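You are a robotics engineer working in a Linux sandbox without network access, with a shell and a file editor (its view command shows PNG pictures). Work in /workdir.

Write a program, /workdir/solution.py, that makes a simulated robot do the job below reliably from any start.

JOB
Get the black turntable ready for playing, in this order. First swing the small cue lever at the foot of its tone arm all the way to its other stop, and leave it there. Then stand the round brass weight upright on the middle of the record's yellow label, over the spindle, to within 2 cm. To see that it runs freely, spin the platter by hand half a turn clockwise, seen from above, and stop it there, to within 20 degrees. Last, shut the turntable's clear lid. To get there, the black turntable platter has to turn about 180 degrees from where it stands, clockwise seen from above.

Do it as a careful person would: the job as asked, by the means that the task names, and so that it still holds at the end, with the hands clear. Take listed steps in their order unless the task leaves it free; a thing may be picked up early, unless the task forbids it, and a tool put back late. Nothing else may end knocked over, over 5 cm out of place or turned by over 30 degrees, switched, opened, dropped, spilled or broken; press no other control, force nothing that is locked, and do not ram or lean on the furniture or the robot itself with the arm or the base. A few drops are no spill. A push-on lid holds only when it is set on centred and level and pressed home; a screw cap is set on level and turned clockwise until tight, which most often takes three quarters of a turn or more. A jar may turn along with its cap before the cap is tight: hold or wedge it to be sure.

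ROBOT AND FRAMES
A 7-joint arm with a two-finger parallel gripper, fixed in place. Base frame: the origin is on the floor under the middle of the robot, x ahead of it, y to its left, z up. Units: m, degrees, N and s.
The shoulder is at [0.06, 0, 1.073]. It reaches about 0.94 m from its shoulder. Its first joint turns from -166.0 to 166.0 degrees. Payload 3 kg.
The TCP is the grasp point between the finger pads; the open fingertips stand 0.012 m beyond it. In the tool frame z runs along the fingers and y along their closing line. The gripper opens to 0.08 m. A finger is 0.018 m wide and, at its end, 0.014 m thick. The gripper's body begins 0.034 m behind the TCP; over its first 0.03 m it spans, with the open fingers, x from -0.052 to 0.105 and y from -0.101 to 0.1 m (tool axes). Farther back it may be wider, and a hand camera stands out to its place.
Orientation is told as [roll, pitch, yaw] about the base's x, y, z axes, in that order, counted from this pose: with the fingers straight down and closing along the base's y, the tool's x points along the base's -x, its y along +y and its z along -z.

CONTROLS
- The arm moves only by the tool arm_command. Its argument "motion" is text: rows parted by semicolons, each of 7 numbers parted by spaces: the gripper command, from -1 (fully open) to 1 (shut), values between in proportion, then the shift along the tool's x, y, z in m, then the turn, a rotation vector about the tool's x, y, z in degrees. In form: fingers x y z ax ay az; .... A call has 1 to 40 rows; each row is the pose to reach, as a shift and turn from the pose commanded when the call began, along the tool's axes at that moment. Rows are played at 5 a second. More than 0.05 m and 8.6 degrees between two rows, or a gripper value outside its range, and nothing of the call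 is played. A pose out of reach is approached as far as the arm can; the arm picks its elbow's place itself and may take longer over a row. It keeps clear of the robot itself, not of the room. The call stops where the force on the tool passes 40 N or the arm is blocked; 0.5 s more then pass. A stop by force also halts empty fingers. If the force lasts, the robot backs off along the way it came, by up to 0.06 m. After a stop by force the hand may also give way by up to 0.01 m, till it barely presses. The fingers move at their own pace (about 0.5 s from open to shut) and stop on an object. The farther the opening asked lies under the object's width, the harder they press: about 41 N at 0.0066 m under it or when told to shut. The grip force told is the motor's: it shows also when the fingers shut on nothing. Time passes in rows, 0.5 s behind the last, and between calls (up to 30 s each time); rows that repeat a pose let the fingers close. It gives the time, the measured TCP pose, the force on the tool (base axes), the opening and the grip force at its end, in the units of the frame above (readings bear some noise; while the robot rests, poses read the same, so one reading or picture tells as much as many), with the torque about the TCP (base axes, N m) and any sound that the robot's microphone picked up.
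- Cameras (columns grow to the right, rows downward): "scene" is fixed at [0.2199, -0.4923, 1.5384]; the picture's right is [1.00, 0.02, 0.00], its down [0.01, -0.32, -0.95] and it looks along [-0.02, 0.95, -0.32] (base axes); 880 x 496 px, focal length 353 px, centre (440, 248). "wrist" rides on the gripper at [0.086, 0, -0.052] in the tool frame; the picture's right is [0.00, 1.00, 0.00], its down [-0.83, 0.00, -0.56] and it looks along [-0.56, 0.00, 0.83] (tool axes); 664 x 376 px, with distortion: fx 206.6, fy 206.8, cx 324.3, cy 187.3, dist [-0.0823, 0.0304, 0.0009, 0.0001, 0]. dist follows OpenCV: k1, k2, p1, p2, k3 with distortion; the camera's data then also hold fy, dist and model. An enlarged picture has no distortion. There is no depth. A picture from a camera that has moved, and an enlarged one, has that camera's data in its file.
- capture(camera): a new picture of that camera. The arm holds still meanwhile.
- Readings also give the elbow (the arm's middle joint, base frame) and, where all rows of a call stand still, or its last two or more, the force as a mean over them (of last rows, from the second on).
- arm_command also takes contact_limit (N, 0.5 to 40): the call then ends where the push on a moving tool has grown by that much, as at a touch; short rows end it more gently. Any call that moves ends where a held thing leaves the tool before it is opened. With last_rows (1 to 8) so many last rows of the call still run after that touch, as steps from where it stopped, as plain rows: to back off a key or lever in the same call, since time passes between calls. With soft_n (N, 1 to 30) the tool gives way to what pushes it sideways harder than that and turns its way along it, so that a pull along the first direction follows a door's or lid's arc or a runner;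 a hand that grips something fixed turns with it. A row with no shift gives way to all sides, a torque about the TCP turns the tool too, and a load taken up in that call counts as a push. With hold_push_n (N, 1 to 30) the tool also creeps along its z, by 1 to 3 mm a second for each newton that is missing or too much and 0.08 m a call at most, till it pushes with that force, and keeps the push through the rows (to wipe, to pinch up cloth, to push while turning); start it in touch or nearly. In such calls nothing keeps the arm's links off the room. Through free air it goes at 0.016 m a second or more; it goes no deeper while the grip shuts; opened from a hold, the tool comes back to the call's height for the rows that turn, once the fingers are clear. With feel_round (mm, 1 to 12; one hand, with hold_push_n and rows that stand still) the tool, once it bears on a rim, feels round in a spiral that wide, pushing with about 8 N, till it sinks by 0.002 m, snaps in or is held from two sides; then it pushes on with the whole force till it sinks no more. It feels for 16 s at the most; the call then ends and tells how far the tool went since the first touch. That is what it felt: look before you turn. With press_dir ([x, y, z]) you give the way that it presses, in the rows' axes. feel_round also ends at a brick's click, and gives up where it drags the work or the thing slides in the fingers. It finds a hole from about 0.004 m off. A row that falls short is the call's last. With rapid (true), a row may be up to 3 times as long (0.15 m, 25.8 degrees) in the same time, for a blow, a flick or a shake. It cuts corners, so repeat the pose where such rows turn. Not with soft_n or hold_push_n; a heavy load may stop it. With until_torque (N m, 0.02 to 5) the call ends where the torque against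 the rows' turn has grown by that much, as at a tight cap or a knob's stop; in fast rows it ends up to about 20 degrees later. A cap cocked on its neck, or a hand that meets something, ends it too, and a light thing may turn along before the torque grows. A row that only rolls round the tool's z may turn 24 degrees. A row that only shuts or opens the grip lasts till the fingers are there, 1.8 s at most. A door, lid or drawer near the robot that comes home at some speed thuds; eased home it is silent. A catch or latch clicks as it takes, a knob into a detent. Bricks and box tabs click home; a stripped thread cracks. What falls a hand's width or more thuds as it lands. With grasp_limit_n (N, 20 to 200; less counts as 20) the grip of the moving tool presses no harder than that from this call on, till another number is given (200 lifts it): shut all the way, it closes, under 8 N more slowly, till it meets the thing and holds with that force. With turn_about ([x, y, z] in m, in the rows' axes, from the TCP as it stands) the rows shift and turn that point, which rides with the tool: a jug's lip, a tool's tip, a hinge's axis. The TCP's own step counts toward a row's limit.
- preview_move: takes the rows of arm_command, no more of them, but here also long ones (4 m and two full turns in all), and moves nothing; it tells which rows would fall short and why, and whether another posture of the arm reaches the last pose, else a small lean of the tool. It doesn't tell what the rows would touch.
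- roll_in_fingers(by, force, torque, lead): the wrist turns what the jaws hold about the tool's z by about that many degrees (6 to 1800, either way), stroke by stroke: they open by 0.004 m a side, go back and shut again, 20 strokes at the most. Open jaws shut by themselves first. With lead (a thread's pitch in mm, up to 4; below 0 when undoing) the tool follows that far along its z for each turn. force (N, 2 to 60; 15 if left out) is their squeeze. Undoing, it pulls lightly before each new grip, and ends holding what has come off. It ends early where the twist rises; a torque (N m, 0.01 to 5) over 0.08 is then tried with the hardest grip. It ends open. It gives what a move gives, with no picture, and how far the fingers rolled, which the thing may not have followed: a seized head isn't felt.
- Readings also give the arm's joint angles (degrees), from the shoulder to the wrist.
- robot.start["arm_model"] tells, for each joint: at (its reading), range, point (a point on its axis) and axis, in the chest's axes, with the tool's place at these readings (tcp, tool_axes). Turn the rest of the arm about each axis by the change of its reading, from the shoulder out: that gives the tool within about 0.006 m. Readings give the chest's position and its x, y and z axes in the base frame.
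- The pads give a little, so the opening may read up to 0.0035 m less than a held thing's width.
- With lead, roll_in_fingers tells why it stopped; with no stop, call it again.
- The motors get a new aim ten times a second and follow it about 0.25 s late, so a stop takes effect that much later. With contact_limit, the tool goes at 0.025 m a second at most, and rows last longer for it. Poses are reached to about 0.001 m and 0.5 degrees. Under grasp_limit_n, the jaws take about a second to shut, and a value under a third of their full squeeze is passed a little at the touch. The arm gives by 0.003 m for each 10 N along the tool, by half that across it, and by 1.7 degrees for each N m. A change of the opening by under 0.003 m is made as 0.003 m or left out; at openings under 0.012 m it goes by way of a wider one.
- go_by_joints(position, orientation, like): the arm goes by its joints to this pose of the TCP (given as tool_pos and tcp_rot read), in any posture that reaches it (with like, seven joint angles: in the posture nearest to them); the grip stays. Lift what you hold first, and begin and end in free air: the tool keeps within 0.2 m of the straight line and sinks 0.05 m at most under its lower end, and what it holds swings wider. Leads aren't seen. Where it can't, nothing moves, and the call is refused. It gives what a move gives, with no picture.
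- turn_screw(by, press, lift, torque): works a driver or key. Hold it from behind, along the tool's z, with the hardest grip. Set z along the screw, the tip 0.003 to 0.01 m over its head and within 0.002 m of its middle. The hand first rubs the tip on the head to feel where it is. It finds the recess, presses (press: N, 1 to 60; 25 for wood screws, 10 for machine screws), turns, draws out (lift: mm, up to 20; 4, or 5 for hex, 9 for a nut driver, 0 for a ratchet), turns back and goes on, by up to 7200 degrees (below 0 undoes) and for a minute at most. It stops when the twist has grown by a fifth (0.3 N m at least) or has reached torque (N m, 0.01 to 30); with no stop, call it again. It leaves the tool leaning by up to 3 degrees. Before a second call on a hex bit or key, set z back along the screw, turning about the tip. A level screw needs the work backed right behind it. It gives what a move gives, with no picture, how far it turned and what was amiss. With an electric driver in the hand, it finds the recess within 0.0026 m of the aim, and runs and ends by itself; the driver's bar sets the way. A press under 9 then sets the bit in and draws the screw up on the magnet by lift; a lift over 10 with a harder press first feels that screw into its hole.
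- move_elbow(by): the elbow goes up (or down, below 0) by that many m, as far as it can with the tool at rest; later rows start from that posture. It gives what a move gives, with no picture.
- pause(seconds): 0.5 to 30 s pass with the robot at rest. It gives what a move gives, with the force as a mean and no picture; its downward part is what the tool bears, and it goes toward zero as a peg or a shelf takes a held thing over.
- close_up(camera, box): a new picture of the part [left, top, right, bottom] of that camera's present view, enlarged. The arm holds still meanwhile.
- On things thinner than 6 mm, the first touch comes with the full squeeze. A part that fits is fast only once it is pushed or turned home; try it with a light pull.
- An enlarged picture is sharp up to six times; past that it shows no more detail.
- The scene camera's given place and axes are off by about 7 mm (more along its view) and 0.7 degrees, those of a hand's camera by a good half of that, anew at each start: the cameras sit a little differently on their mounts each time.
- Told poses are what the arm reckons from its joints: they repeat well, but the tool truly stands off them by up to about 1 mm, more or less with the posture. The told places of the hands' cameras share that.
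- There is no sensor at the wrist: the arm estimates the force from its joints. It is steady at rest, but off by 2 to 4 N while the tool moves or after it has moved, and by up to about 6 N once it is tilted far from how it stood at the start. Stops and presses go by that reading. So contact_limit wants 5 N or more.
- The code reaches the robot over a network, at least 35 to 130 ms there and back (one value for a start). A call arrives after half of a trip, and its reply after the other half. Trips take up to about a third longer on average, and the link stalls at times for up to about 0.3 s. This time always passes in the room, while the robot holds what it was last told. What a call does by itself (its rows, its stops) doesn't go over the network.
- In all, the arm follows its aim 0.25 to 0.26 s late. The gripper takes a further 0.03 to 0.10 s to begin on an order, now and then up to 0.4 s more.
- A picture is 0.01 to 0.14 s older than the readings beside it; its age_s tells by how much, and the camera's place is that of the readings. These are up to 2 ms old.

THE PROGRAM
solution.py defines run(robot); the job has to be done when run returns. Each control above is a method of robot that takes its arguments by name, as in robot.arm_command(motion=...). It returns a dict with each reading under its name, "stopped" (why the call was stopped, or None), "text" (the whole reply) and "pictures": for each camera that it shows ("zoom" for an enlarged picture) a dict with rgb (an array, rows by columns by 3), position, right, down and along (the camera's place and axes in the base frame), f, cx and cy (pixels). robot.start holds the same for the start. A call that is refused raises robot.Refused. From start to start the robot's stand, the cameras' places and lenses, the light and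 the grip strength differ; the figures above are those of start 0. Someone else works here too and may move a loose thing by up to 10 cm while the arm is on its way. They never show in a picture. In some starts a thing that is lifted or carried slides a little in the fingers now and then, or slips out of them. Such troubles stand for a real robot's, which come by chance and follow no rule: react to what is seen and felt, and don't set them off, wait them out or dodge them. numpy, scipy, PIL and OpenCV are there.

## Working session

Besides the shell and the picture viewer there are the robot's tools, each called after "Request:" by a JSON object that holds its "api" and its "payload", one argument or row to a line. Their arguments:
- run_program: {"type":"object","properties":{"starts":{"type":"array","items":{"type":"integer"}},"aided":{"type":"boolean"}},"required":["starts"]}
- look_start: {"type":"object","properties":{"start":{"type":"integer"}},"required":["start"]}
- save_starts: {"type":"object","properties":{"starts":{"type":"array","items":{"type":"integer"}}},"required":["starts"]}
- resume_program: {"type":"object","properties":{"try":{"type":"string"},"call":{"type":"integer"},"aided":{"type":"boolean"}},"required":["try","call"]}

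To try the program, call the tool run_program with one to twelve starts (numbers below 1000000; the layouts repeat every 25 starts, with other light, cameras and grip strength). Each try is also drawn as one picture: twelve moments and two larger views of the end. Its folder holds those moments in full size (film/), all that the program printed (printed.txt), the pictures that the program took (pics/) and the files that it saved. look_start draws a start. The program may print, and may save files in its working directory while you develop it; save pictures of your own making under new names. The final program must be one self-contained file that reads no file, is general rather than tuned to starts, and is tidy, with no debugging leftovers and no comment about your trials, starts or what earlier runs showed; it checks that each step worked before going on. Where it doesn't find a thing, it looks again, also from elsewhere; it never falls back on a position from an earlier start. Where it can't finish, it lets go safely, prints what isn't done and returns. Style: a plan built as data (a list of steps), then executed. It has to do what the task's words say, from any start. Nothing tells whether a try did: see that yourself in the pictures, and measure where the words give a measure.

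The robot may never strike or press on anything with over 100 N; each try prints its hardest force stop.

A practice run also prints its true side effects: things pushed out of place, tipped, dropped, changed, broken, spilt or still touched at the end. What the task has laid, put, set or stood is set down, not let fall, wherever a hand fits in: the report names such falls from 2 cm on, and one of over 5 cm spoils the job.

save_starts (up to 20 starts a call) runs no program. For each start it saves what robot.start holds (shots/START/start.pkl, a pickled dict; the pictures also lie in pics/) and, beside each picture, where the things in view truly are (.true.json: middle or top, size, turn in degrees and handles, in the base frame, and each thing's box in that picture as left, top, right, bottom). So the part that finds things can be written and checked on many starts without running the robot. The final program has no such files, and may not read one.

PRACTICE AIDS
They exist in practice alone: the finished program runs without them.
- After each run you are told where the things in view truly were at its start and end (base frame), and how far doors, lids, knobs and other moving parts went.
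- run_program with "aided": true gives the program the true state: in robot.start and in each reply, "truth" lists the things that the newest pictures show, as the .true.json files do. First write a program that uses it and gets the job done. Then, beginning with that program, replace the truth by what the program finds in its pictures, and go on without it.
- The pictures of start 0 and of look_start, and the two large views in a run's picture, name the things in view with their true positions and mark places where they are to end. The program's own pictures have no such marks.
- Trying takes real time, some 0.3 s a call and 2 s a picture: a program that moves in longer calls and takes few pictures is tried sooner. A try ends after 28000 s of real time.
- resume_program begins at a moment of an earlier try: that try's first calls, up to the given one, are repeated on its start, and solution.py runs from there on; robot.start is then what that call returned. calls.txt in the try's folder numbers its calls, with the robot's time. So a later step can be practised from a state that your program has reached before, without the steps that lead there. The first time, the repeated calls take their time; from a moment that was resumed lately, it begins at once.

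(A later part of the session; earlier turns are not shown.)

View /tmp/a.png

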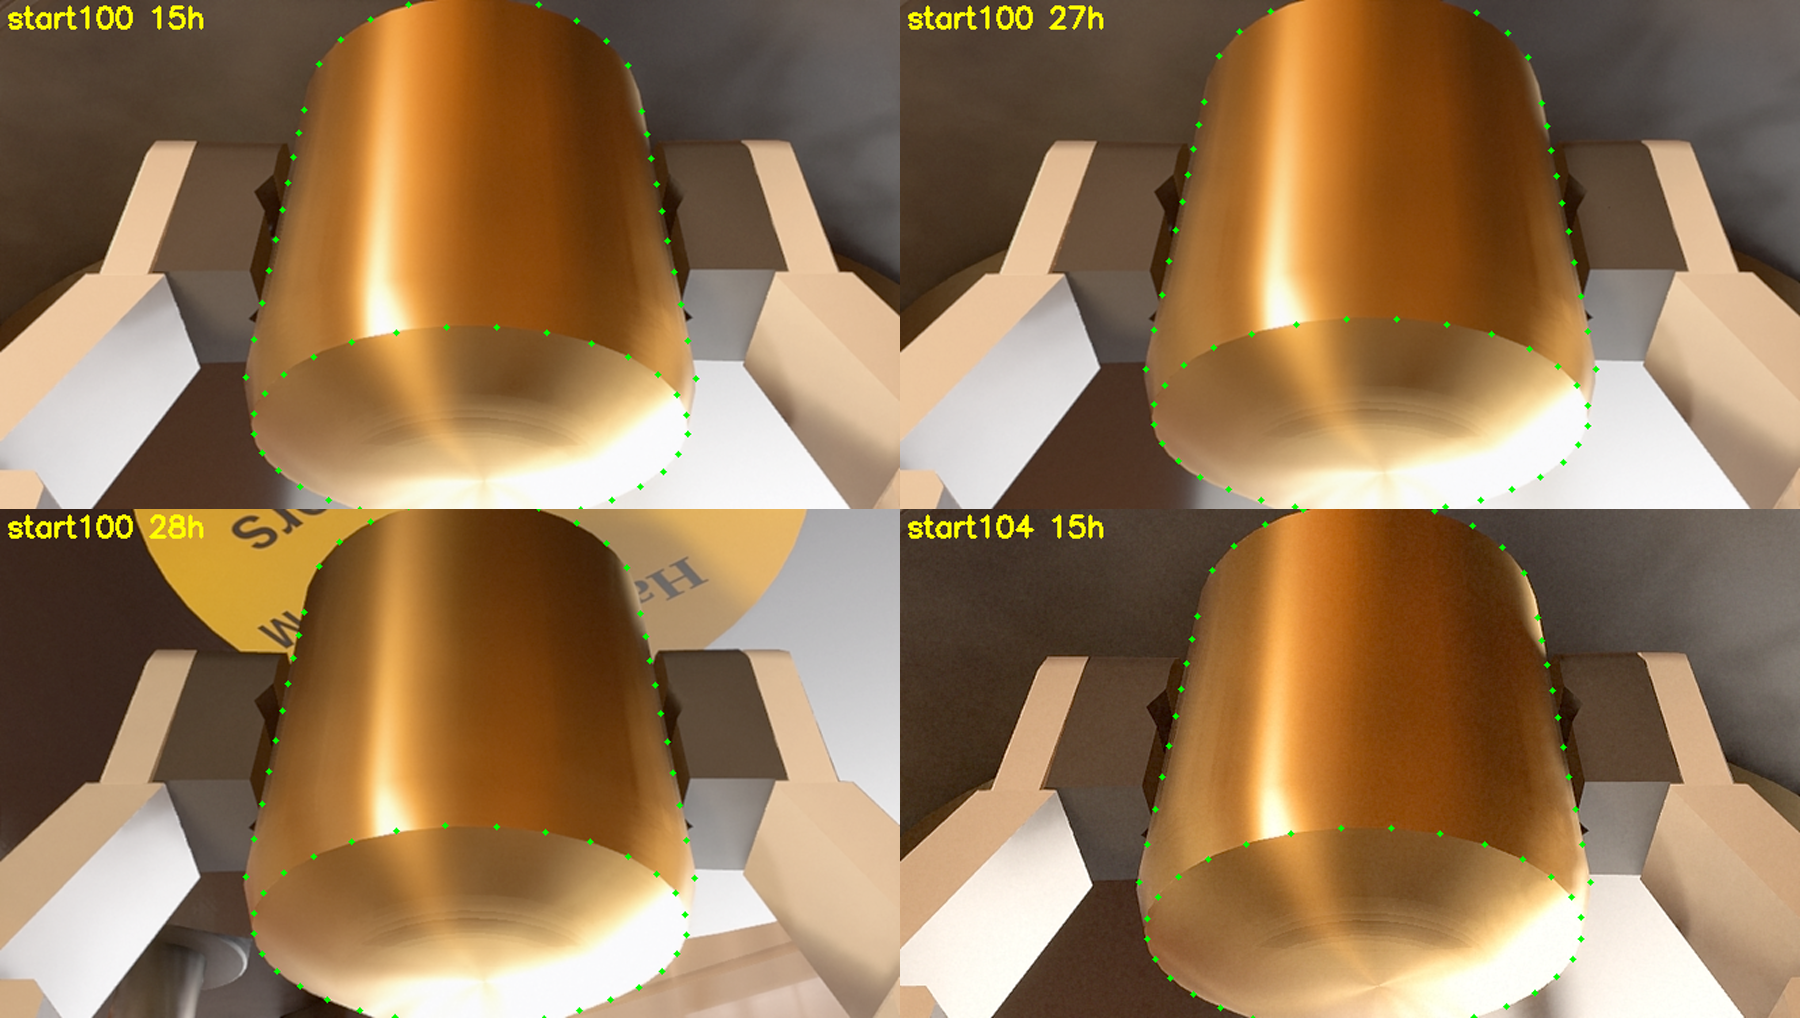

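```bash
cd /workdir && cat dev/p1.py
```

```text
"""Gets the turntable ready: cue lever over, weight on the spindle, half a turn, lid shut.

The work is done in the turntable's own frame, which is found with the cameras. Its origin is
the middle of the record's label; x runs to the deck's right, y to its back and z up.
Lengths are in m, angles in degrees.
"""
from collections import namedtuple
from functools import cached_property

import cv2
import numpy as np
from scipy.optimize import least_squares
from scipy.spatial.transform import Rotation

RIGHT, BACK, UP = np.eye(3)

# The turntable's build, in its own frame.
LABEL_RADIUS = 0.05
PLATTER_RADIUS = 0.152
RIM_MIDDLE = -0.011
SPINDLE_TOP = 0.010
DECK_TOP = -0.030
DECK_CORNERS = np.array([[-0.19, -0.212], [0.29, 0.186]])
KEY_PLATE_MIDDLE = np.array([0.1795, -0.175, -0.018])
KEY_PLATE_HALF = np.array([0.0595, 0.023, 0.0])
LEVER_PIVOT = np.array([0.230, 0.068, -0.016])
LEVER_DOWN, LEVER_UP = 8.5, 59.5
LID_HINGE = np.array([0.0, 0.182, -0.014])
LID_SIDES = (-0.183, 0.281)
LID_DEPTH = 0.386
LID_RIM, LID_TOP = -0.016, 0.061
LID_OPEN = 75.0
WEIGHT_RADIUS, WEIGHT_TOP_RADIUS, WEIGHT_HEIGHT = 0.0213, 0.0199, 0.037

# How the hand works on it.
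OPEN, SHUT = -1.0, 1.0
FINGER_OVERHANG = 0.012
LOWER_FINGERTIP = np.array([0.0, -0.04, FINGER_OVERHANG])
GRIP_HEIGHT = 0.021
OVER_RECORD, OVER_SPINDLE = 0.009, SPINDLE_TOP + 0.007
STROKE_START, STROKE_END = -70.0, -130.0
HALF_TURN = 180
OVERVIEW = np.array([0.04, -0.17, 0.224])
LABEL_VIEW = np.array([0.0, -0.01, 0.114])
LID_VIEW = np.array([0.05, -0.25, 0.47])
OTHER_VIEWPOINTS = np.array([[0, 0, 0], [0.02, -0.02, 0.01], [-0.02, -0.01, 0.02]])


class Trouble(Exception):
    """Something was not as it should be, so the present attempt is broken off."""


# ------------------------------------------------------------------------------- geometry

def unit(vectors):
    return vectors / np.linalg.norm(vectors, axis=-1, keepdims=True)


def dot(a, b):
    return np.sum(a * b, axis=-1, keepdims=True)


def turn(axis, angle):
    return Rotation.from_rotvec(np.multiply(axis, angle), degrees=True).as_matrix()


def polar(radius, bearing, z=0.0):
    radius, bearing, z = np.broadcast_arrays(radius, np.radians(bearing), z)
    return np.stack([radius * np.cos(bearing), radius * np.sin(bearing), z], axis=-1)


def bearing_of(point):
    return np.degrees(np.arctan2(point[1], point[0]))


def radius_of(points):
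    return np.hypot(points[..., 0], points[..., 1])


def at_height(point, z):
    return np.array([point[0], point[1], z])


def circle(radius, count=72):
    return polar(radius, np.linspace(0, 360, count, endpoint=False))


def grid(*axes):
    return np.stack(np.meshgrid(*axes), axis=-1).reshape(-1, len(axes))


def raised(angle):
    """The direction that points to the deck's front and is raised by the angle."""
    angle = np.radians(angle)[..., None]
    return np.sin(angle) * UP - np.cos(angle) * BACK


def lid_point(x, depth, height, opening):
    """A point that rides with the lid, told from the hinge as it is with the lid shut."""
    return LID_HINGE + x * RIGHT + depth * raised(opening) + height * raised(opening + 90.0)


class Frame(namedtuple("Frame", "origin axes")):
    """A level frame, told in the robot's base frame."""

    def local(self, point):
        return (np.asarray(point) - self.origin) @ self.axes

    def moved(self, origin=(0, 0, 0), heading=0.0):
        return Frame(self.origin + self.axes @ origin, self.axes @ turn(UP, heading))


BASE = Frame(np.zeros(3), np.eye(3))


class Weight(namedtuple("Weight", "foot axis")):
    """The brass weight, told by the middle of its underside and its axis."""

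    @property
    def middle(self):
        return self.foot + GRIP_HEIGHT * self.axis

    @property
    def upright(self):
        return radius_of(self.axis) < np.sin(np.radians(5))

    @property
    def seated(self):
        return self.upright and radius_of(self.foot) < 0.005 and self.foot[2] < 0.004


# ------------------------------------------------------------------------------- outlines
# An outline is a pair of arrays: points on a thing's visible edges, and the edges' directions
# there. Leading axes hold alternative poses, so that many can be scored at once.

def join(*outlines):
    return [np.concatenate(parts, axis=-2) for parts in zip(*outlines)]


def line(start, end, count):
    start, end = start[..., None, :], end[..., None, :]
    points = start + np.linspace(0.08, 0.92, count)[:, None] * (end - start)
    return points, np.broadcast_to(unit(end - start), points.shape)


def cylinder(eye, foot, axis, length, radius, top_radius=None, count=8):
    """Outlines of a cylinder's two flanks, its foot and its top, as seen from the eye."""
    foot, axis = np.broadcast_arrays(foot, axis)
    eye_height = dot(eye - foot, axis)
    outward = eye - foot - eye_height * axis
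    near = unit(outward)
    side = np.cross(axis, near)
    flank = np.arccos(np.minimum(radius / dot(outward, near), 1))

    def rim(height, size, facing, count):
        angles = np.where(facing, np.pi, flank) * np.linspace(-1, 1, count + 2)[1:-1]
        cos, sin = np.cos(angles)[..., None], np.sin(angles)[..., None]
        a, b = near[..., None, :], side[..., None, :]
        return (foot + height * axis)[..., None, :] + size * (cos * a + sin * b), cos * b - sin * a

    feet = [foot + radius * (np.cos(flank) * near + s * np.sin(flank) * side) for s in (-1, 1)]
    return (join(*[line(point, point + length * axis, count) for point in feet]),
            rim(0.0, radius, eye_height < 0, count),
            rim(length, top_radius or radius, eye_height > length, 3 * count))


def weight_edges(eye, foot, axis, count=10):
    return cylinder(eye, foot, axis, WEIGHT_HEIGHT, WEIGHT_RADIUS, WEIGHT_TOP_RADIUS, count)


def lever_outline(eye, pivot, angle):
    axis = raised(angle)
    post = cylinder(eye, pivot - 0.014 * UP, UP, 0.012, 0.006, count=5)
    rod = cylinder(eye, pivot + 0.004 * axis, axis, 0.020, 0.0012)
    handle = cylinder(eye, pivot + 0.027 * axis, axis, 0.012, 0.004, count=6)
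    return join(*post, rod[0], *handle)


def key_plate_corners(heading, margin=0.0):
    signs = np.array([[-1, -1, 0], [1, -1, 0], [1, 1, 0], [-1, 1, 0]])
    corners = KEY_PLATE_MIDDLE + signs * (KEY_PLATE_HALF + margin)
    bearings = np.array([bearing_of(corner) for corner in corners])
    return polar(radius_of(corners), np.add.outer(heading, bearings), corners[:, 2])


def box_outline(corners, count):
    return join(*[line(corners[..., k - 1, :], corners[..., k, :], count) for k in range(4)])


def lid_outline(opening):
    edges = []
    for height in (LID_RIM, LID_TOP):
        back, front = [[lid_point(x, depth, height, opening) for x in LID_SIDES]
                       for depth in (0.0, LID_DEPTH)]
        edges += [line(*front, 30), line(back[0], front[0], 20), line(back[1], front[1], 20)]
    return join(*edges)


# ------------------------------------------------------------------------------- seeing

class View:
    """A picture with its camera, told in a frame.

    The mount is the camera's true shift and turn against its told place, in its own axes.
    """

    def __init__(self, picture, frame=BASE, mount=np.zeros(6)):
        self.picture = picture
        told = frame.axes.T @ np.column_stack([picture[k] for k in ("right", "down", "along")])
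        self.eye = frame.local(picture["position"]) + told @ mount[:3]
        self.axes = told @ Rotation.from_rotvec(mount[3:]).as_matrix()
        self.focal = np.array([picture["f"], picture.get("fy", picture["f"])])
        self.centre = np.array([picture["cx"], picture["cy"]])
        self.dist = picture.get("dist")

    @cached_property
    def rgb(self):
        return np.asarray(self.picture["rgb"], np.float32)

    @cached_property
    def yellow(self):
        return cv2.GaussianBlur(self.rgb[..., 1] - self.rgb[..., 2], (0, 0), 0.9)

    def project(self, points):
        local = (points - self.eye) @ self.axes
        depth = np.maximum(local[..., 2], 1e-3)
        x, y = local[..., 0] / depth, local[..., 1] / depth
        if self.dist is not None:
            k1, k2, p1, p2, k3 = self.dist
            r = x * x + y * y
            scale = 1 + r * (k1 + r * (k2 + r * k3)) + 2 * (p1 * y + p2 * x)
            x, y = x * scale + p2 * r, y * scale + p1 * r
        return np.stack([x, y], axis=-1) * self.focal + self.centre

    def rays(self, pixels):
        slopes = (np.reshape(pixels, (-1, 2)) - self.centre) / self.focal
        if self.dist is not None:
            slopes = cv2.undistortPoints(slopes[:, None], np.eye(3), np.array(self.dist))[:, 0]
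        return np.column_stack([slopes, np.ones(len(slopes))]) @ self.axes.T

    def onto(self, pixels, z):
        """Where the pixels' rays meet the level plane at height z."""
        rays = self.rays(pixels)
        return self.eye + rays * (z - self.eye[2]) / rays[:, 2:]

    def sample(self, image, points):
        """The image's values where the points are seen; NaN outside the picture."""
        pixels = np.clip(self.project(points), -9, 9999).astype(np.float32).reshape(-1, 2)
        table = np.pad(pixels, ((0, -len(pixels) % 1000), (0, 0))).reshape(-1, 1000, 2)
        values = cv2.remap(image, table, None, cv2.INTER_LINEAR, borderValue=(np.nan,) * 4)
        values = values.reshape(-1, *image.shape[2:])[:len(pixels)]
        return values.reshape(*points.shape[:-1], *image.shape[2:])

    def edge_scores(self, outline, slack):
        """How well the picture's edges run along an outline at each point, within the slack."""
        points, directions = outline
        blur = slack * self.focal[0] / np.median(dot(points - self.eye, self.axes[:, 2]))
        smooth = cv2.GaussianBlur(np.log(self.rgb + 20), (0, 0), max(0.8, 0.4 * blur))
        gy, gx = np.gradient(smooth, axis=(0, 1))
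        energy = np.dstack([(gx * gx).sum(2), (gx * gy).sum(2), (gy * gy).sum(2)])
        energy /= np.median(energy[..., 0] + energy[..., 2]) + 1e-9
        energy = cv2.GaussianBlur(energy, (0, 0), max(0.5, blur))
        xx, xy, yy = np.moveaxis(self.sample(energy, points), -1, 0)
        seen = unit(self.project(points + 1e-4 * directions) - self.project(points) + 1e-9)
        tx, ty = seen[..., 0], seen[..., 1]
        along = np.abs(xx * tx * tx + 2 * xy * tx * ty + yy * ty * ty)
        across = np.abs(xx + yy - along)
        return np.nan_to_num(np.log((np.sqrt(across) + 2) / (np.sqrt(along) + 2)))

    def fit(self, outline_of, guess, span, step, slack, rounds=3):
        """The parameters within the span of the guess whose outline fits best, and its score."""
        best, step = np.array(guess, float), np.array(step, float)
        reach = np.ceil(np.divide(span, step))
        for _ in range(rounds):
            tries = best + step * grid(*[np.arange(-n, n + 1) for n in reach])
            scores = self.edge_scores(outline_of(tries), slack).mean(-1)
            best = tries[scores.argmax()]
            step, slack, reach = step / 2, slack / 2, np.minimum(reach, 2)
        return best, scores.max()


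def find_label(view):
    """The middle of a round yellow label on a plain record, or None."""
    found = []
    for level in (15, 22, 30, 40, 55, 70):
        mask = (view.yellow > level).astype(np.uint8)
        for contour in cv2.findContours(mask, cv2.RETR_LIST, cv2.CHAIN_APPROX_NONE)[0]:
            if cv2.contourArea(contour) < max(60, 0.85 * cv2.contourArea(cv2.convexHull(contour))):
                continue
            rays = view.rays(contour)
            if rays[:, 2].max() > -0.1:
                continue
            rim = rays[:, :2] / -rays[:, 2:]
            terms = np.column_stack([2 * rim, np.ones(len(rim))])
            middle = np.linalg.lstsq(terms, (rim ** 2).sum(1), rcond=None)[0][:2]
            radii = np.linalg.norm(rim - middle, axis=1)
            centre = view.eye + np.append(middle, -1) * LABEL_RADIUS / radii.mean()
            inside = np.nanmedian(view.sample(view.yellow, centre + circle(0.75 * LABEL_RADIUS)))
            record = view.sample(view.yellow, centre + circle([[0.07], [0.10], [0.13]]))
            plain, ragged = np.mean(record < 0.3 * inside), radii.std() / radii.mean()
            if inside > level and plain > 0.7 and ragged < 0.08:
                found.append((plain - 3 * ragged - abs(level / inside - 0.5), centre))
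    return max(found, key=lambda entry: entry[0])[1] if found else None


def find_heading(view):
    """Which way the deck faces, told by the light key plate on its dark top; or None."""
    headings = np.arange(-180.0, 180.0)
    inner, outer = [view.sample(view.rgb.min(2), box_outline(corners, 12)[0]) + 5 for corners in
                    (key_plate_corners(headings, -0.009), key_plate_corners(headings, 0.009))]
    contrast = np.nan_to_num(np.percentile(inner, 20, axis=1) / np.percentile(outer, 80, axis=1))
    near = headings[contrast.argmax()] + np.arange(-8, 9)
    shares = np.maximum(np.interp(near, headings, contrast, period=360) - 1, 0)
    return np.average(near, weights=shares) if contrast.max() > 1.3 else None


def refine_heading(view):
    (heading,), score = view.fit(lambda p: box_outline(key_plate_corners(p[:, 0]), 20),
                                 [0], span=[5], step=[0.25], slack=0.002, rounds=2)
    if score < 0.25:
        raise Trouble("the key plate was not seen clearly")
    return heading


def label_edge(view):
    """Pixels on the edge of the label, which lies near the frame's origin."""
    centre, outward = np.zeros(3), circle(1.0, 120)
    for reach in (0.02, 0.008, 0.003):
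        radii = LABEL_RADIUS + np.linspace(-reach, reach, 81)
        profiles = view.sample(view.yellow, centre + radii[:, None] * outward[:, None])
        fall = np.nan_to_num(profiles[:, :-4] - profiles[:, 4:])
        pixels = view.project(centre + radii[fall.argmax(1) + 2, None] * outward)
        edge = view.onto(pixels, centre[2])[:, :2]
        ring = least_squares(lambda p: radius_of(edge - p[:2]) - p[2], [*centre[:2], LABEL_RADIUS],
                             loss="cauchy", f_scale=reach / 10)
        centre = view.eye + (at_height(ring.x, centre[2]) - view.eye) * LABEL_RADIUS / ring.x[2]
    on_ring = np.abs(ring.fun) < 0.0005
    if on_ring.mean() < 0.5:
        raise Trouble("the label's edge was not seen clearly")
    return pixels[on_ring]


def calibrate(shots, frame):
    """The wrist camera's mount and the label's middle that explain the label's edge in all shots.

    Each shot may be off by a small shift of its own, since the arm's told poses are not exact.
    """
    def misfit(p):
        mount, centre, shifts = p[:6], p[6:9], p[9:].reshape(-1, 3)
        parts = [mount[:3] / 0.003, mount[3:] / np.radians(0.4), shifts.ravel() / 0.0004]
        for (picture, pixels), middle in zip(shots, centre + shifts):
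            edge = View(picture, frame, mount).onto(pixels, middle[2])
            parts.append((radius_of(edge - middle) - LABEL_RADIUS) / 0.0003)
        return np.concatenate(parts)

    best = least_squares(misfit, np.zeros(9 + 3 * len(shots)), x_scale=1e-3).x
    if np.abs(best[9:]).max() > 0.002:
        raise Trouble("the views of the label do not agree")
    return best[:6], best[6:9]


def label_print(view, under_weight=False):
    """The label's lettering by radius and degree; NaN where the weight hides it."""
    shade = np.log(view.rgb[..., 0] + 20)
    if under_weight:
        silhouette = view.project(1.1 * join(*weight_edges(view.eye, np.zeros(3), UP))[0])
        cv2.fillConvexPoly(shade, cv2.convexHull(silhouette.astype(np.int32)), np.nan)
    shade = view.sample(cv2.GaussianBlur(shade, (0, 0), 1.5),
                        circle(np.arange(0.023, 0.047, 0.0005)[:, None], 360))
    return np.clip(np.nanmedian(shade) - shade - 0.1, 0, 0.4)


def clockwise_turn(before, after):
    """How far the lettering has turned from one print to the other."""
    def likeness(angle):
        turned = np.roll(before, -angle, axis=1)
        both = np.isfinite(turned + after)
        return np.nan_to_num(np.corrcoef(turned[both], after[both])[0, 1])

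    angle = max(range(-90, 270), key=likeness)
    if likeness(angle) < 0.45:
        raise Trouble("the label's lettering was not recognised")
    return angle


def find_lever(view):
    """The cue lever's pivot and how far it is raised."""
    best, score = view.fit(lambda p: lever_outline(view.eye, LEVER_PIVOT + p * [1, 1, 0], p[:, 2]),
                           [0, 0, (LEVER_DOWN + LEVER_UP) / 2], span=[0.005, 0.005, 32],
                           step=[0.001, 0.001, 2], slack=0.0006)
    if score < 0.3:
        raise Trouble("the cue lever was not seen clearly")
    return LEVER_PIVOT + best * [1, 1, 0], best[2]


def spot_weight(view):
    """The likeliest place of the weight's foot, on the deck or on the record."""
    def upright(feet):
        return join(*weight_edges(view.eye, feet, UP, 6))

    feet = grid(*[np.arange(low, high, 0.003) for low, high in DECK_CORNERS.T], [DECK_TOP])
    gaps = radius_of(feet) - PLATTER_RADIUS
    feet[gaps < 0, 2] = 0.0
    warmth = cv2.GaussianBlur(view.rgb[..., 0] - view.rgb[..., 2], (0, 0), 2)
    tops = np.nan_to_num(view.sample(warmth, feet + 0.8 * WEIGHT_HEIGHT * UP))
    feet = feet[(tops >= np.percentile(tops, 70)) & ((gaps < 0) | (gaps > WEIGHT_RADIUS - 0.003))]
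    scores, fits = view.edge_scores(upright(feet), 0.0015).mean(-1), []
    for _ in range(5):
        foot = feet[scores.argmax()]
        scores[radius_of(feet - foot) < 0.007] = -np.inf
        fits.append(view.fit(upright, foot, [0.004, 0.004, 0], [0.001] * 3, 0.0007, rounds=1))
    foot, score = max(fits, key=lambda fit: fit[1])
    if score < 0.45:
        raise Trouble("the weight was not found")
    return foot


def find_weight(view, near):
    """The weight that stands or leans near a place on the deck or the record, or None."""
    floor = 0.0 if near[2] > DECK_TOP / 2 else DECK_TOP

    def pose(p):
        """Parameters: its middle's x and y, its gap to the floor, and its lean in x and y."""
        axis = unit(UP + p[..., [3, 4, 4]] * [1, 1, 0])
        foot = p[..., :3] - WEIGHT_HEIGHT / 2 * axis * [1, 1, 0]
        return foot + (floor + WEIGHT_RADIUS * radius_of(axis)[..., None]) * UP, axis

    def outline_of(p):
        return join(*weight_edges(view.eye, *pose(p)))

    best, _ = view.fit(outline_of, [near[0], near[1], 0, 0, 0], span=[0.01, 0.01, 0, 0.48, 0.48],
                       step=[0.002, 0.002, 1, 0.12, 0.12], slack=0.0012, rounds=1)
    best, _ = view.fit(outline_of, best, span=[0.003, 0.003, 0.004, 0.1, 0.1],
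                       step=[0.001, 0.001, 0.002, 0.05, 0.05], slack=0.0006)
    weight = Weight(*pose(best))
    top = view.edge_scores(weight_edges(view.eye, *weight)[2], 0.0003)
    return weight if np.mean(top > 0.25) > 0.7 else None


def find_held_weight(view, place, axes):
    """The weight between the pads, where it may have slid or swung.

    The far side of its top is left out, since glare on the record can hide it.
    """
    def pose(p):
        """Parameters: its shift in the tool's x and y, how far its foot hangs, and its swing."""
        axis = np.sin(p[..., 3:]) * axes[:, 0] - np.cos(p[..., 3:]) * axes[:, 2]
        return place + p[..., :2] @ axes[:, :2].T - p[..., 2:3] * axis, axis

    def outline_of(p):
        flanks, foot, top = weight_edges(view.eye, *pose(p))
        return join(flanks, foot, [part[..., 6:-6, :] for part in top])

    best, score = view.fit(outline_of, [0, 0, GRIP_HEIGHT + 0.0045, 0],
                           span=[0.009, 0.002, 0.012, 0.48], step=[0.0015, 0.001, 0.0015, 0.06],
                           slack=0.0008, rounds=4)
    if score < 0.4:
        raise Trouble("the weight was not seen between the fingers")
    return Weight(*pose(best))


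def find_lid_opening(view):
    openings = np.arange(0.0, LID_OPEN + 5)
    return openings[view.edge_scores(lid_outline(openings), 0.002).mean(-1).argmax()]
```

```bash
cd /workdir && cat dev/p2.py dev/p3.py
```

```text
# ------------------------------------------------------------------------------- moving

def hand(yaw=0.0, lean=0.0, bank=0.0):
    """Tool axes with the fingers down and the camera in front, then turned about z, x and y."""
    down = np.column_stack([-BACK, -RIGHT, -UP])
    return turn(BACK, bank) @ turn(RIGHT, lean) @ turn(UP, yaw) @ down


class Rig:
    """The arm with its gripper and wrist camera. Poses are (place, axes) in the present frame."""

    TOOL_AT_ZERO = np.diag([-1.0, 1.0, -1.0])

    def __init__(self, robot):
        self.robot, self.reading = robot, robot.start
        self.frame, self.mount, self.grip = BASE, np.zeros(6), OPEN
        self.shoulder = np.add(robot.start["chest position"], robot.start["arm_model"]["point"][0])
        self.first_place, self.first_axes = self.place, self.axes

    @property
    def place(self):
        return self.frame.local(self.reading["tool_pos"])

    @property
    def axes(self):
        told = Rotation.from_euler("xyz", self.reading["tcp_rot"], degrees=True).as_matrix()
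        return self.frame.axes.T @ told @ self.TOOL_AT_ZERO

    @property
    def holds_weight(self):
        return self.grip == SHUT and 0.035 < self.reading["gripper_width"] < 0.05

    def view(self, picture):
        return View(picture, self.frame, self.mount)

    def look(self):
        return self.view(self.robot.capture(camera="wrist")["pictures"]["wrist"])

    def zoom(self, centre, size):
        """An enlarged view of all that lies within the size of the centre."""
        points = centre + size * np.vstack([circle(1.0, 8), 0.7 * UP, -0.7 * UP])
        first = View(self.robot.start["pictures"]["wrist"], BASE, self.mount)
        pixels = first.project(self.first_place
                               + (points - self.place) @ self.axes @ self.first_axes.T)
        whole = np.array(first.rgb.shape[1::-1])
        extent = whole * np.clip(np.max(np.ptp(pixels, axis=0) / whole), 1 / 6, 1)
        corner = np.clip((pixels.min(0) + pixels.max(0) - extent) / 2, 0, whole - extent)
        box = [int(value) for value in (*corner, *(corner + extent))]
        return self.view(self.robot.close_up(camera="wrist", box=box)["pictures"]["zoom"])

    def play(self, poses, step=0.04, hold=0, **options):
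        """Goes straight from pose to pose. Tells why the arm stopped on the way, if it did."""
        rows, (place, axes) = [], (self.place, self.axes)
        for goal, goal_axes in poses:
            swing = Rotation.from_matrix(axes.T @ goal_axes).as_rotvec(degrees=True)
            count = int(max(np.linalg.norm(goal - place) / step, np.linalg.norm(swing) / 8)) + 1
            rows += [(place + share * (goal - place), axes @ turn(swing, share))
                     for share in np.arange(1, count + 1) / count]
            place, axes = goal, goal_axes
        rows += rows[-1:] * hold
        for first in range(0, len(rows), 40):
            motion = "; ".join(self.row_text(*row) for row in rows[first:first + 40])
            self.reading = self.robot.arm_command(motion=motion, **options)
            if self.reading["stopped"]:
                return self.reading["stopped"]
        return None

    def row_text(self, place, axes):
        swing = Rotation.from_matrix(self.axes.T @ axes).as_rotvec(degrees=True)
        shift = (place - self.place) @ self.axes
        return " ".join(f"{value:.5f}" for value in (self.grip, *shift, *swing))

    def move(self, *poses, step=0.04):
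        """Goes through the poses and checks that the last one was reached."""
        stop = self.play(poses, step, hold=1)
        if stop or np.linalg.norm(self.place - poses[-1][0]) > 0.006:
            raise Trouble(stop or "the arm fell short of a pose")

    def probe(self, expected, direction, limit=6):
        """Feels along the direction for a touch that is expected with the TCP at that place.

        A touch that comes early is felt for again, since the force reading can mislead.
        Tells how much too early the touch came.
        """
        goal = (expected + 0.007 * direction, self.axes)
        for _ in range(3):
            if not self.play([goal], step=0.003, contact_limit=limit):
                raise Trouble("nothing was felt where a touch was expected")
            early = (expected - self.place) @ direction
            if early < 0.003:
                break
        return early

    def set_grip(self, grip):
        if grip != self.grip:
            self.grip = grip
            self.play([(self.place, self.axes)], hold=3)

    def rise(self, z):
        if self.place[2] < z:
            self.move((at_height(self.place, z), self.axes))

    def easy_yaw(self, place):
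        """The hand's yaw at which the last joint stands at zero there."""
        return bearing_of(place - self.frame.local(self.shoulder)) - 90

    def swing(self, place, axes):
        """Goes through free air by the joints, into the posture with the elbow on top."""
        position = self.frame.origin + self.frame.axes @ place
        turned = Rotation.from_matrix(self.frame.axes @ axes @ self.TOOL_AT_ZERO)
        orientation = turned.as_euler("xyz", degrees=True)
        bearing = bearing_of(position - self.shoulder)
        like = [float(bearing), -10, 0, 85, 0, 105, float(bearing - orientation[2])]
        self.reading = self.robot.go_by_joints(position=position.tolist(),
                                               orientation=orientation.tolist(), like=like)
        if self.reading["stopped"]:
            raise Trouble(self.reading["stopped"])

    def stand_at(self, place):
        """Goes to a viewpoint in free air, and brings the elbow back on top if it has drifted."""
        self.move((place, hand()))
        if abs(self.reading["joint angles"][2]) > 15:
            self.swing(place, hand())

    def face(self, bearing):
        """Looks down from high up toward a bearing about the shoulder, in the base frame."""
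        self.swing(self.shoulder + polar(0.4, bearing, 0.4), hand(yaw=bearing - 90))
        return self.look()


# ------------------------------------------------------------------------------- the job

Step = namedtuple("Step", "name look done act tries")


class Job:
    """Each step looks, and acts on what it saw, until a look shows that it is done."""

    def __init__(self, robot):
        self.robot, self.rig = robot, Rig(robot)
        self.setbacks = 0
        self.first_print = None
        self.lever_was_down, self.lever_lifts = False, 0
        self.lid_felt_shut = False

    def plan(self):
        weight = (self.look_at_weight, lambda weight: weight.seated, self.place_weight)
        return [
            Step("find the turntable", self.look_for_turntable,
                 lambda _: self.first_print is not None, self.measure_turntable, 3),
            Step("swing the cue lever to its other stop", self.look_at_lever,
                 lambda lever: lever[1] > LEVER_UP - 3, self.raise_lever, 4),
            Step("stand the weight over the spindle", *weight, 8),
            Step("spin the platter half a turn clockwise", self.look_at_platter,
                 lambda turned: abs(turned - HALF_TURN) <= 6, self.stroke_platter, 9),
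            Step("see that the weight still stands over the spindle", *weight, 4),
            Step("shut the lid", self.look_at_lid,
                 lambda opening: self.lid_felt_shut and opening <= 3, self.shut_lid, 3),
        ]

    def carry_out(self, step):
        self.setbacks = 0
        for tries_left in range(step.tries, -1, -1):
            try:
                seen = step.look()
                if step.done(seen):
                    return True
                if tries_left:
                    step.act(seen)
            except (Trouble, self.robot.Refused) as trouble:
                print(f"{step.name}: {trouble}")
                self.setbacks += 1
                self.withdraw()
        return False

    def viewpoint(self, place):
        """After each setback things are looked at from somewhere else."""
        return place + OTHER_VIEWPOINTS[self.setbacks % len(OTHER_VIEWPOINTS)]

    def withdraw(self):
        """Sets down what is held, and draws the hand out the way its fingers point."""
        rig = self.rig
        try:
            if rig.holds_weight:
                self.set_weight_aside()
            rig.set_grip(OPEN)
            if rig.frame is not BASE:
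                rig.move((rig.place - 0.06 * rig.axes[:, 2], rig.axes), step=0.02)
                rig.rise(LABEL_VIEW[2])
        except (Trouble, self.robot.Refused) as trouble:
            print(f"drawing back: {trouble}")

    # Finding the turntable.

    def look_for_turntable(self):
        """Sets the frame roughly: the label gives its origin and the key plate its heading."""
        rig = self.rig
        if self.first_print is not None:
            return
        rig.frame = BASE
        for view in self.outlooks():
            hint = find_label(view)
            if hint is None:
                continue
            view = rig.face(bearing_of(hint - rig.shoulder) + 8 * self.setbacks)
            centre = find_label(view)
            heading = None if centre is None else find_heading(View(view.picture, BASE.moved(centre)))
            if heading is not None:
                rig.frame = BASE.moved(centre, heading)
                return
        raise Trouble("no turntable was seen")

    def outlooks(self):
        """Views from the hand where it stands, from the scene camera, and then all round."""
        rig = self.rig
        yield rig.face(bearing_of(rig.place - rig.shoulder))
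        yield View(self.robot.start["pictures"]["scene"])
        for bearing in (0, 50, 100, 140, -50, -100, -140):
            yield rig.face(bearing)

    def measure_turntable(self, _):
        """Sets the frame and the camera's mount exactly, from the label as seen from all sides."""
        rig = self.rig
        rig.stand_at(self.viewpoint(OVERVIEW))
        centre = find_label(rig.look())
        if centre is None or np.linalg.norm(centre) > 0.05:
            raise Trouble("the label was not seen again from nearer")
        rig.frame = rig.frame.moved(centre)
        key_plate = rig.zoom(KEY_PLATE_MIDDLE, 0.085)
        views = [rig.zoom(np.zeros(3), 0.065)]
        for place, axes in (([-0.01, -0.04, 0.124], hand(yaw=-45)),
                            ([0.02, -0.04, 0.124], hand(yaw=45)),
                            ([0.04, -0.04, 0.124], hand(yaw=125)),
                            ([0.08, -0.05, 0.104], hand(bank=35))):
            rig.move((self.viewpoint(place), axes))
            views.append(rig.zoom(np.zeros(3), 0.065))
        rig.mount, centre = calibrate([(v.picture, label_edge(v)) for v in views], rig.frame)
        rig.frame = rig.frame.moved(centre)
        rig.frame = rig.frame.moved(heading=refine_heading(rig.view(key_plate.picture)))
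        self.first_print = label_print(rig.view(views[1].picture))

    # The cue lever. The hand banks, so that its lower finger reaches in beneath the tone arm.

    @staticmethod
    def fingertip_at(tip):
        axes = hand(bank=42)
        return tip - axes @ LOWER_FINGERTIP, axes

    def look_at_lever(self):
        rig = self.rig
        beside = LEVER_PIVOT + [0.06, -0.038, 0.06]
        if np.linalg.norm(rig.place - beside) > 0.1:
            rig.move(self.fingertip_at(beside + [0, -0.03, 0.06]))
        rig.move(self.fingertip_at(self.viewpoint(beside)))
        pivot, angle = find_lever(rig.zoom(LEVER_PIVOT + [0, -0.018, 0.01], 0.036))
        self.lever_was_down |= angle < LEVER_DOWN + 10
        if not self.lever_was_down:
            raise Trouble("the cue lever does not stand at its lower stop")
        return pivot, angle

    def raise_lever(self, lever):
        """Feels for the deck, slips the fingertip under the handle and lifts it to its stop."""
        rig, (pivot, _) = self.rig, lever
        outside = pivot + [0.02, -0.038, 0.01]
        rig.move(self.fingertip_at(outside))
        if rig.probe(self.fingertip_at(at_height(outside, DECK_TOP + 0.0097))[0], -UP) > 0.003:
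            raise Trouble("something is in the way beside the cue lever")
        level = (rig.place + rig.axes @ LOWER_FINGERTIP)[2] + 0.0012
        under = at_height(pivot + [-0.001, -0.038, 0], level)
        rig.move(self.fingertip_at(under + 0.011 * RIGHT))
        limit = 7 + 4 * self.lever_lifts
        self.lever_lifts += 1
        rig.play([self.fingertip_at(under)], step=0.003, contact_limit=limit)
        arc = [pivot + 0.031 * raised(angle) - 0.005 * raised(angle + 90) - [0.0045, 0.009, 0.003]
               for angle in range(25, 81, 5)]
        rig.play([self.fingertip_at(tip) for tip in [under + 0.01 * UP, *arc]],
                 step=0.003, contact_limit=limit)
        rig.move((rig.place - 0.012 * BACK, rig.axes), self.fingertip_at(outside), step=0.01)

    # The weight.

    def look_at_weight(self):
        """Hovers over the weight until two looks agree on where it is, since it may be moved."""
        rig = self.rig
        rig.rise(0.1)
        rig.stand_at(self.viewpoint(OVERVIEW))
        foot, before = spot_weight(rig.look()), None
        for _ in range(6):
            over = before.middle if before else foot + GRIP_HEIGHT * UP
            rig.move((over + 0.073 * UP, self.grasping_axes(over)))
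            weight = find_weight(rig.zoom(over, 0.04), at_height(over, foot[2]))
            if weight is None:
                foot = spot_weight(rig.look())
            elif before and np.linalg.norm(weight.middle - before.middle) < 0.002:
                return weight
            before = weight
        raise Trouble("the weight was not seen standing still")

    def grasping_axes(self, place):
        """The fingers close along the platter's rim, which keeps them off it and the spindle."""
        yaw = bearing_of(place) + 90 if radius_of(place) > 0.006 else 0.0
        least = self.rig.easy_yaw(place) - 100
        return hand(yaw=least + (yaw - least) % 180)

    def place_weight(self, weight):
        self.pick_up(weight)
        self.carry_to_spindle()
        self.seat_weight()
        self.rig.set_grip(OPEN)

    def pick_up(self, weight):
        rig, axes = self.rig, self.rig.axes
        rig.move((weight.middle + 0.04 * UP, axes))
        rig.play([(weight.middle, axes)], hold=1, contact_limit=8)
        if np.linalg.norm(rig.place - weight.middle) > 0.003:
            raise Trouble("the fingers met something on their way down to the weight")
        rig.set_grip(SHUT)
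        if not rig.holds_weight:
            raise Trouble("the fingers did not close on the weight")
        clear = OVER_RECORD if radius_of(weight.foot) > 0.045 else OVER_SPINDLE
        rig.move((at_height(rig.place, clear + GRIP_HEIGHT), axes), step=0.012)

    def hang_of_weight(self):
        """Where the held weight's foot is, from the TCP."""
        rig = self.rig
        if not rig.holds_weight:
            raise Trouble("the weight has slipped out")
        weight = find_held_weight(rig.zoom(rig.place - 0.004 * UP, 0.046), rig.place, rig.axes)
        if not weight.upright:
            raise Trouble("the weight hangs askew in the fingers")
        return weight.foot - rig.place

    def carry_to_spindle(self):
        """The weight stays low, so that it would not fall far if it slipped."""
        rig, hang = self.rig, self.hang_of_weight()
        foot = rig.place + hang
        way = [OVER_SPINDLE * UP]
        if radius_of(foot) > 0.045:
            way[:0] = [at_height(foot, OVER_RECORD), polar(0.045, bearing_of(foot), OVER_RECORD),
                       polar(0.032, bearing_of(foot), OVER_SPINDLE)]
        rig.move(*[(point - hang, rig.axes) for point in way], step=0.02)

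    def seat_weight(self):
        """Lowers it onto the record; if it rests on the spindle's tip, feels round for its bore."""
        rig, axes = self.rig, self.rig.axes
        for _ in range(3):
            hang = self.hang_of_weight()
            rig.move(((SPINDLE_TOP + 0.004) * UP - hang, axes))
            if rig.probe(-hang, -UP) > SPINDLE_TOP / 2 and rig.holds_weight:
                rig.play([(rig.place, axes)], hold=2, hold_push_n=8, feel_round=5)
            if rig.holds_weight and (rig.place + hang)[2] < SPINDLE_TOP / 2:
                return
            rig.rise(OVER_SPINDLE - hang[2])
        raise Trouble("the weight does not go onto the spindle")

    def set_weight_aside(self):
        """Sets it down where it stands safely: away from the spindle and the platter's edge."""
        rig = self.rig
        radius, bearing = radius_of(rig.place), bearing_of(rig.place)
        if radius < PLATTER_RADIUS:
            rig.rise(OVER_SPINDLE + GRIP_HEIGHT)
            spot = polar(np.clip(radius, 0.06, 0.12), bearing if radius > 0.02 else -90, 0.0)
        else:
            spot = polar(max(radius, PLATTER_RADIUS + WEIGHT_RADIUS + 0.002), bearing, DECK_TOP)
        rig.move((at_height(spot, rig.place[2]), rig.axes), step=0.02)
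        rig.probe(spot + GRIP_HEIGHT * UP, -UP)

    # The platter. The shut fingers press lightly on its rim and roll it along, stroke by stroke.

    def look_at_platter(self):
        rig = self.rig
        rig.rise(0.09)
        rig.move((self.viewpoint(LABEL_VIEW), hand()))
        return clockwise_turn(self.first_print, label_print(rig.zoom(np.zeros(3), 0.056), True))

    def stroke_platter(self, turned):
        def pose(radius, bearing, z=RIM_MIDDLE):
            return polar(radius, bearing, z), hand(yaw=bearing + 90)

        rig, longest = self.rig, STROKE_START - STROKE_END
        stroke = np.clip(HALF_TURN - turned, -longest, longest)
        start = STROKE_START if stroke > 0 else STROKE_END
        touching, clear = PLATTER_RADIUS + 0.0095, PLATTER_RADIUS + 0.023
        rig.set_grip(SHUT)
        rig.move(pose(clear, start, 0.075), pose(clear, start, 0.015), pose(clear - 0.005, start))
        if rig.probe(pose(touching, start)[0], -polar(1.0, start)) > 0.003:
            raise Trouble("something is in the way beside the platter")
        bearings = [start] * 3 + list(np.linspace(start, start - stroke, 16))
        radius = radius_of(rig.place)
        rig.play([pose(radius, bearing) for bearing in bearings],
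                 hold=3, hold_push_n=6, press_dir=[-1, 0, 0])
        rig.move(pose(clear - 0.003, bearing_of(rig.place)), step=0.004)

    # The lid. The shut fingers hook over its top edge, draw it down and ease it home.

    def look_at_lid(self):
        self.rig.stand_at(self.viewpoint(LID_VIEW))
        return find_lid_opening(self.rig.look())

    def shut_lid(self, _):
        def pose(x, depth, gap, opening):
            lean = max(0.0, 35 - 0.8 * (LID_OPEN - opening))
            place = lid_point(x, depth, LID_TOP + FINGER_OVERHANG + gap, opening)
            return place, hand(yaw=179, lean=lean)

        rig = self.rig
        side, middle, edge = LID_SIDES[1] - 0.06, np.mean(LID_SIDES), LID_DEPTH - 0.006
        rig.set_grip(SHUT)
        rig.move((np.array([side, -0.13, 0.43]), hand(yaw=130, lean=20)),
                 (np.array([side, -0.05, 0.444]), hand(yaw=179, lean=35)),
                 pose(side, edge + 0.045, 0.022, LID_OPEN))
        if rig.play([pose(side, edge, 0.027, LID_OPEN)], contact_limit=7):
            raise Trouble("the fingers did not get behind the lid")
        rig.move(*[pose(side, edge, 0.007, opening) for opening in np.linspace(LID_OPEN, 30, 23)])
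        rig.move(pose(side, edge, 0.037, 30), pose(middle, edge - 0.03, 0.037, 30))
        rig.move(*[pose(middle, edge - 0.03, 0.007, opening) for opening in np.linspace(30, 4, 14)])
        if rig.probe(pose(middle, edge - 0.03, 0.0, 0)[0], -UP, 7 + 5 * self.setbacks) > 0.004:
            raise Trouble("the lid does not go all the way down")
        self.lid_felt_shut = True
        rig.move(pose(middle, edge - 0.03, 0.15, 0))


def run(robot):
    job = Job(robot)
    plan = job.plan()
    for index, step in enumerate(plan):
        if not job.carry_out(step):
            job.withdraw()
            print("Not done:", "; ".join(left.name for left in plan[index:]))
            return
    print("The turntable is ready for playing.")


# ---- dev logging
import pickle as _pk, time as _tm
np.set_printoptions(precision=1,suppress=True,linewidth=200)
_LOG=open('log.txt','w'); _N=[0]
def _log(*a): print(*a,file=_LOG); _LOG.flush()
def _fmt(x):
    if isinstance(x,Weight): return 'W(%s,%s)'%(x.foot*1e3,x.axis[:2]*57)
    if isinstance(x,np.ndarray): return str(x*1e3) if x.size<=6 else 'arr'
    if isinstance(x,tuple): return '('+','.join(_fmt(y) for y in x)+')'
    return '%.4f'%x if isinstance(x,float) else str(x)
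def _wrap(name):
    f=globals()[name]
    def g(*a,**k):
        r=f(*a,**k); _log('  >',name,_fmt(r)); return r
    globals()[name]=g
for _n in 'find_label find_heading refine_heading calibrate clockwise_turn find_lever spot_weight find_weight find_held_weight find_lid_opening'.split(): _wrap(_n)
def _wrapm(cls,name,post):
    f=getattr(cls,name)
    def g(s,*a,**k):
        r=f(s,*a,**k); post(s,r,a,k); return r
    setattr(cls,name,g)
def _state(s,r,a,k):
    d=s.reading; _log('t%.1f'%d['t'],s.place*1e3,'F',d['force'],'w%.4f'%d['gripper_width'],'q',np.round(d['joint angles']).astype(int),{x:k[x] for x in k if x not in('hold','step')} or '',(d['stopped'] or '')[:70],d.get('heard') or '')
def _pic(s,r,a,k):
    _N[0]+=1; _pk.dump(dict(pic=r.picture,frame=tuple(s.frame),mount=s.mount,place=s.place,axes=s.axes,args=a),open('p%02d.pkl'%_N[0],'wb')); _log('pic',_N[0])
_wrapm(Rig,'play',_state); _wrapm(Rig,'swing',_state); _wrapm(Rig,'look',_pic); _wrapm(Rig,'zoom',_pic); _wrapm(Rig,'probe',lambda s,r,a,k:_log('  probe early %.1f'%(r*1e3)))
_wrapm(Job,'carry_out',lambda s,r,a,k:_log('=====',a[0].name,r,s.rig.frame.origin*1e3,'%.2f'%bearing_of(s.rig.frame.axes[:,0])))
```

```bash
cd /workdir && cat dev/p1.py dev/p2.py dev/p3.py > solution.py && python -c "import ast;ast.parse(open('solution.py').read())"
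```

```text
(no output)
```

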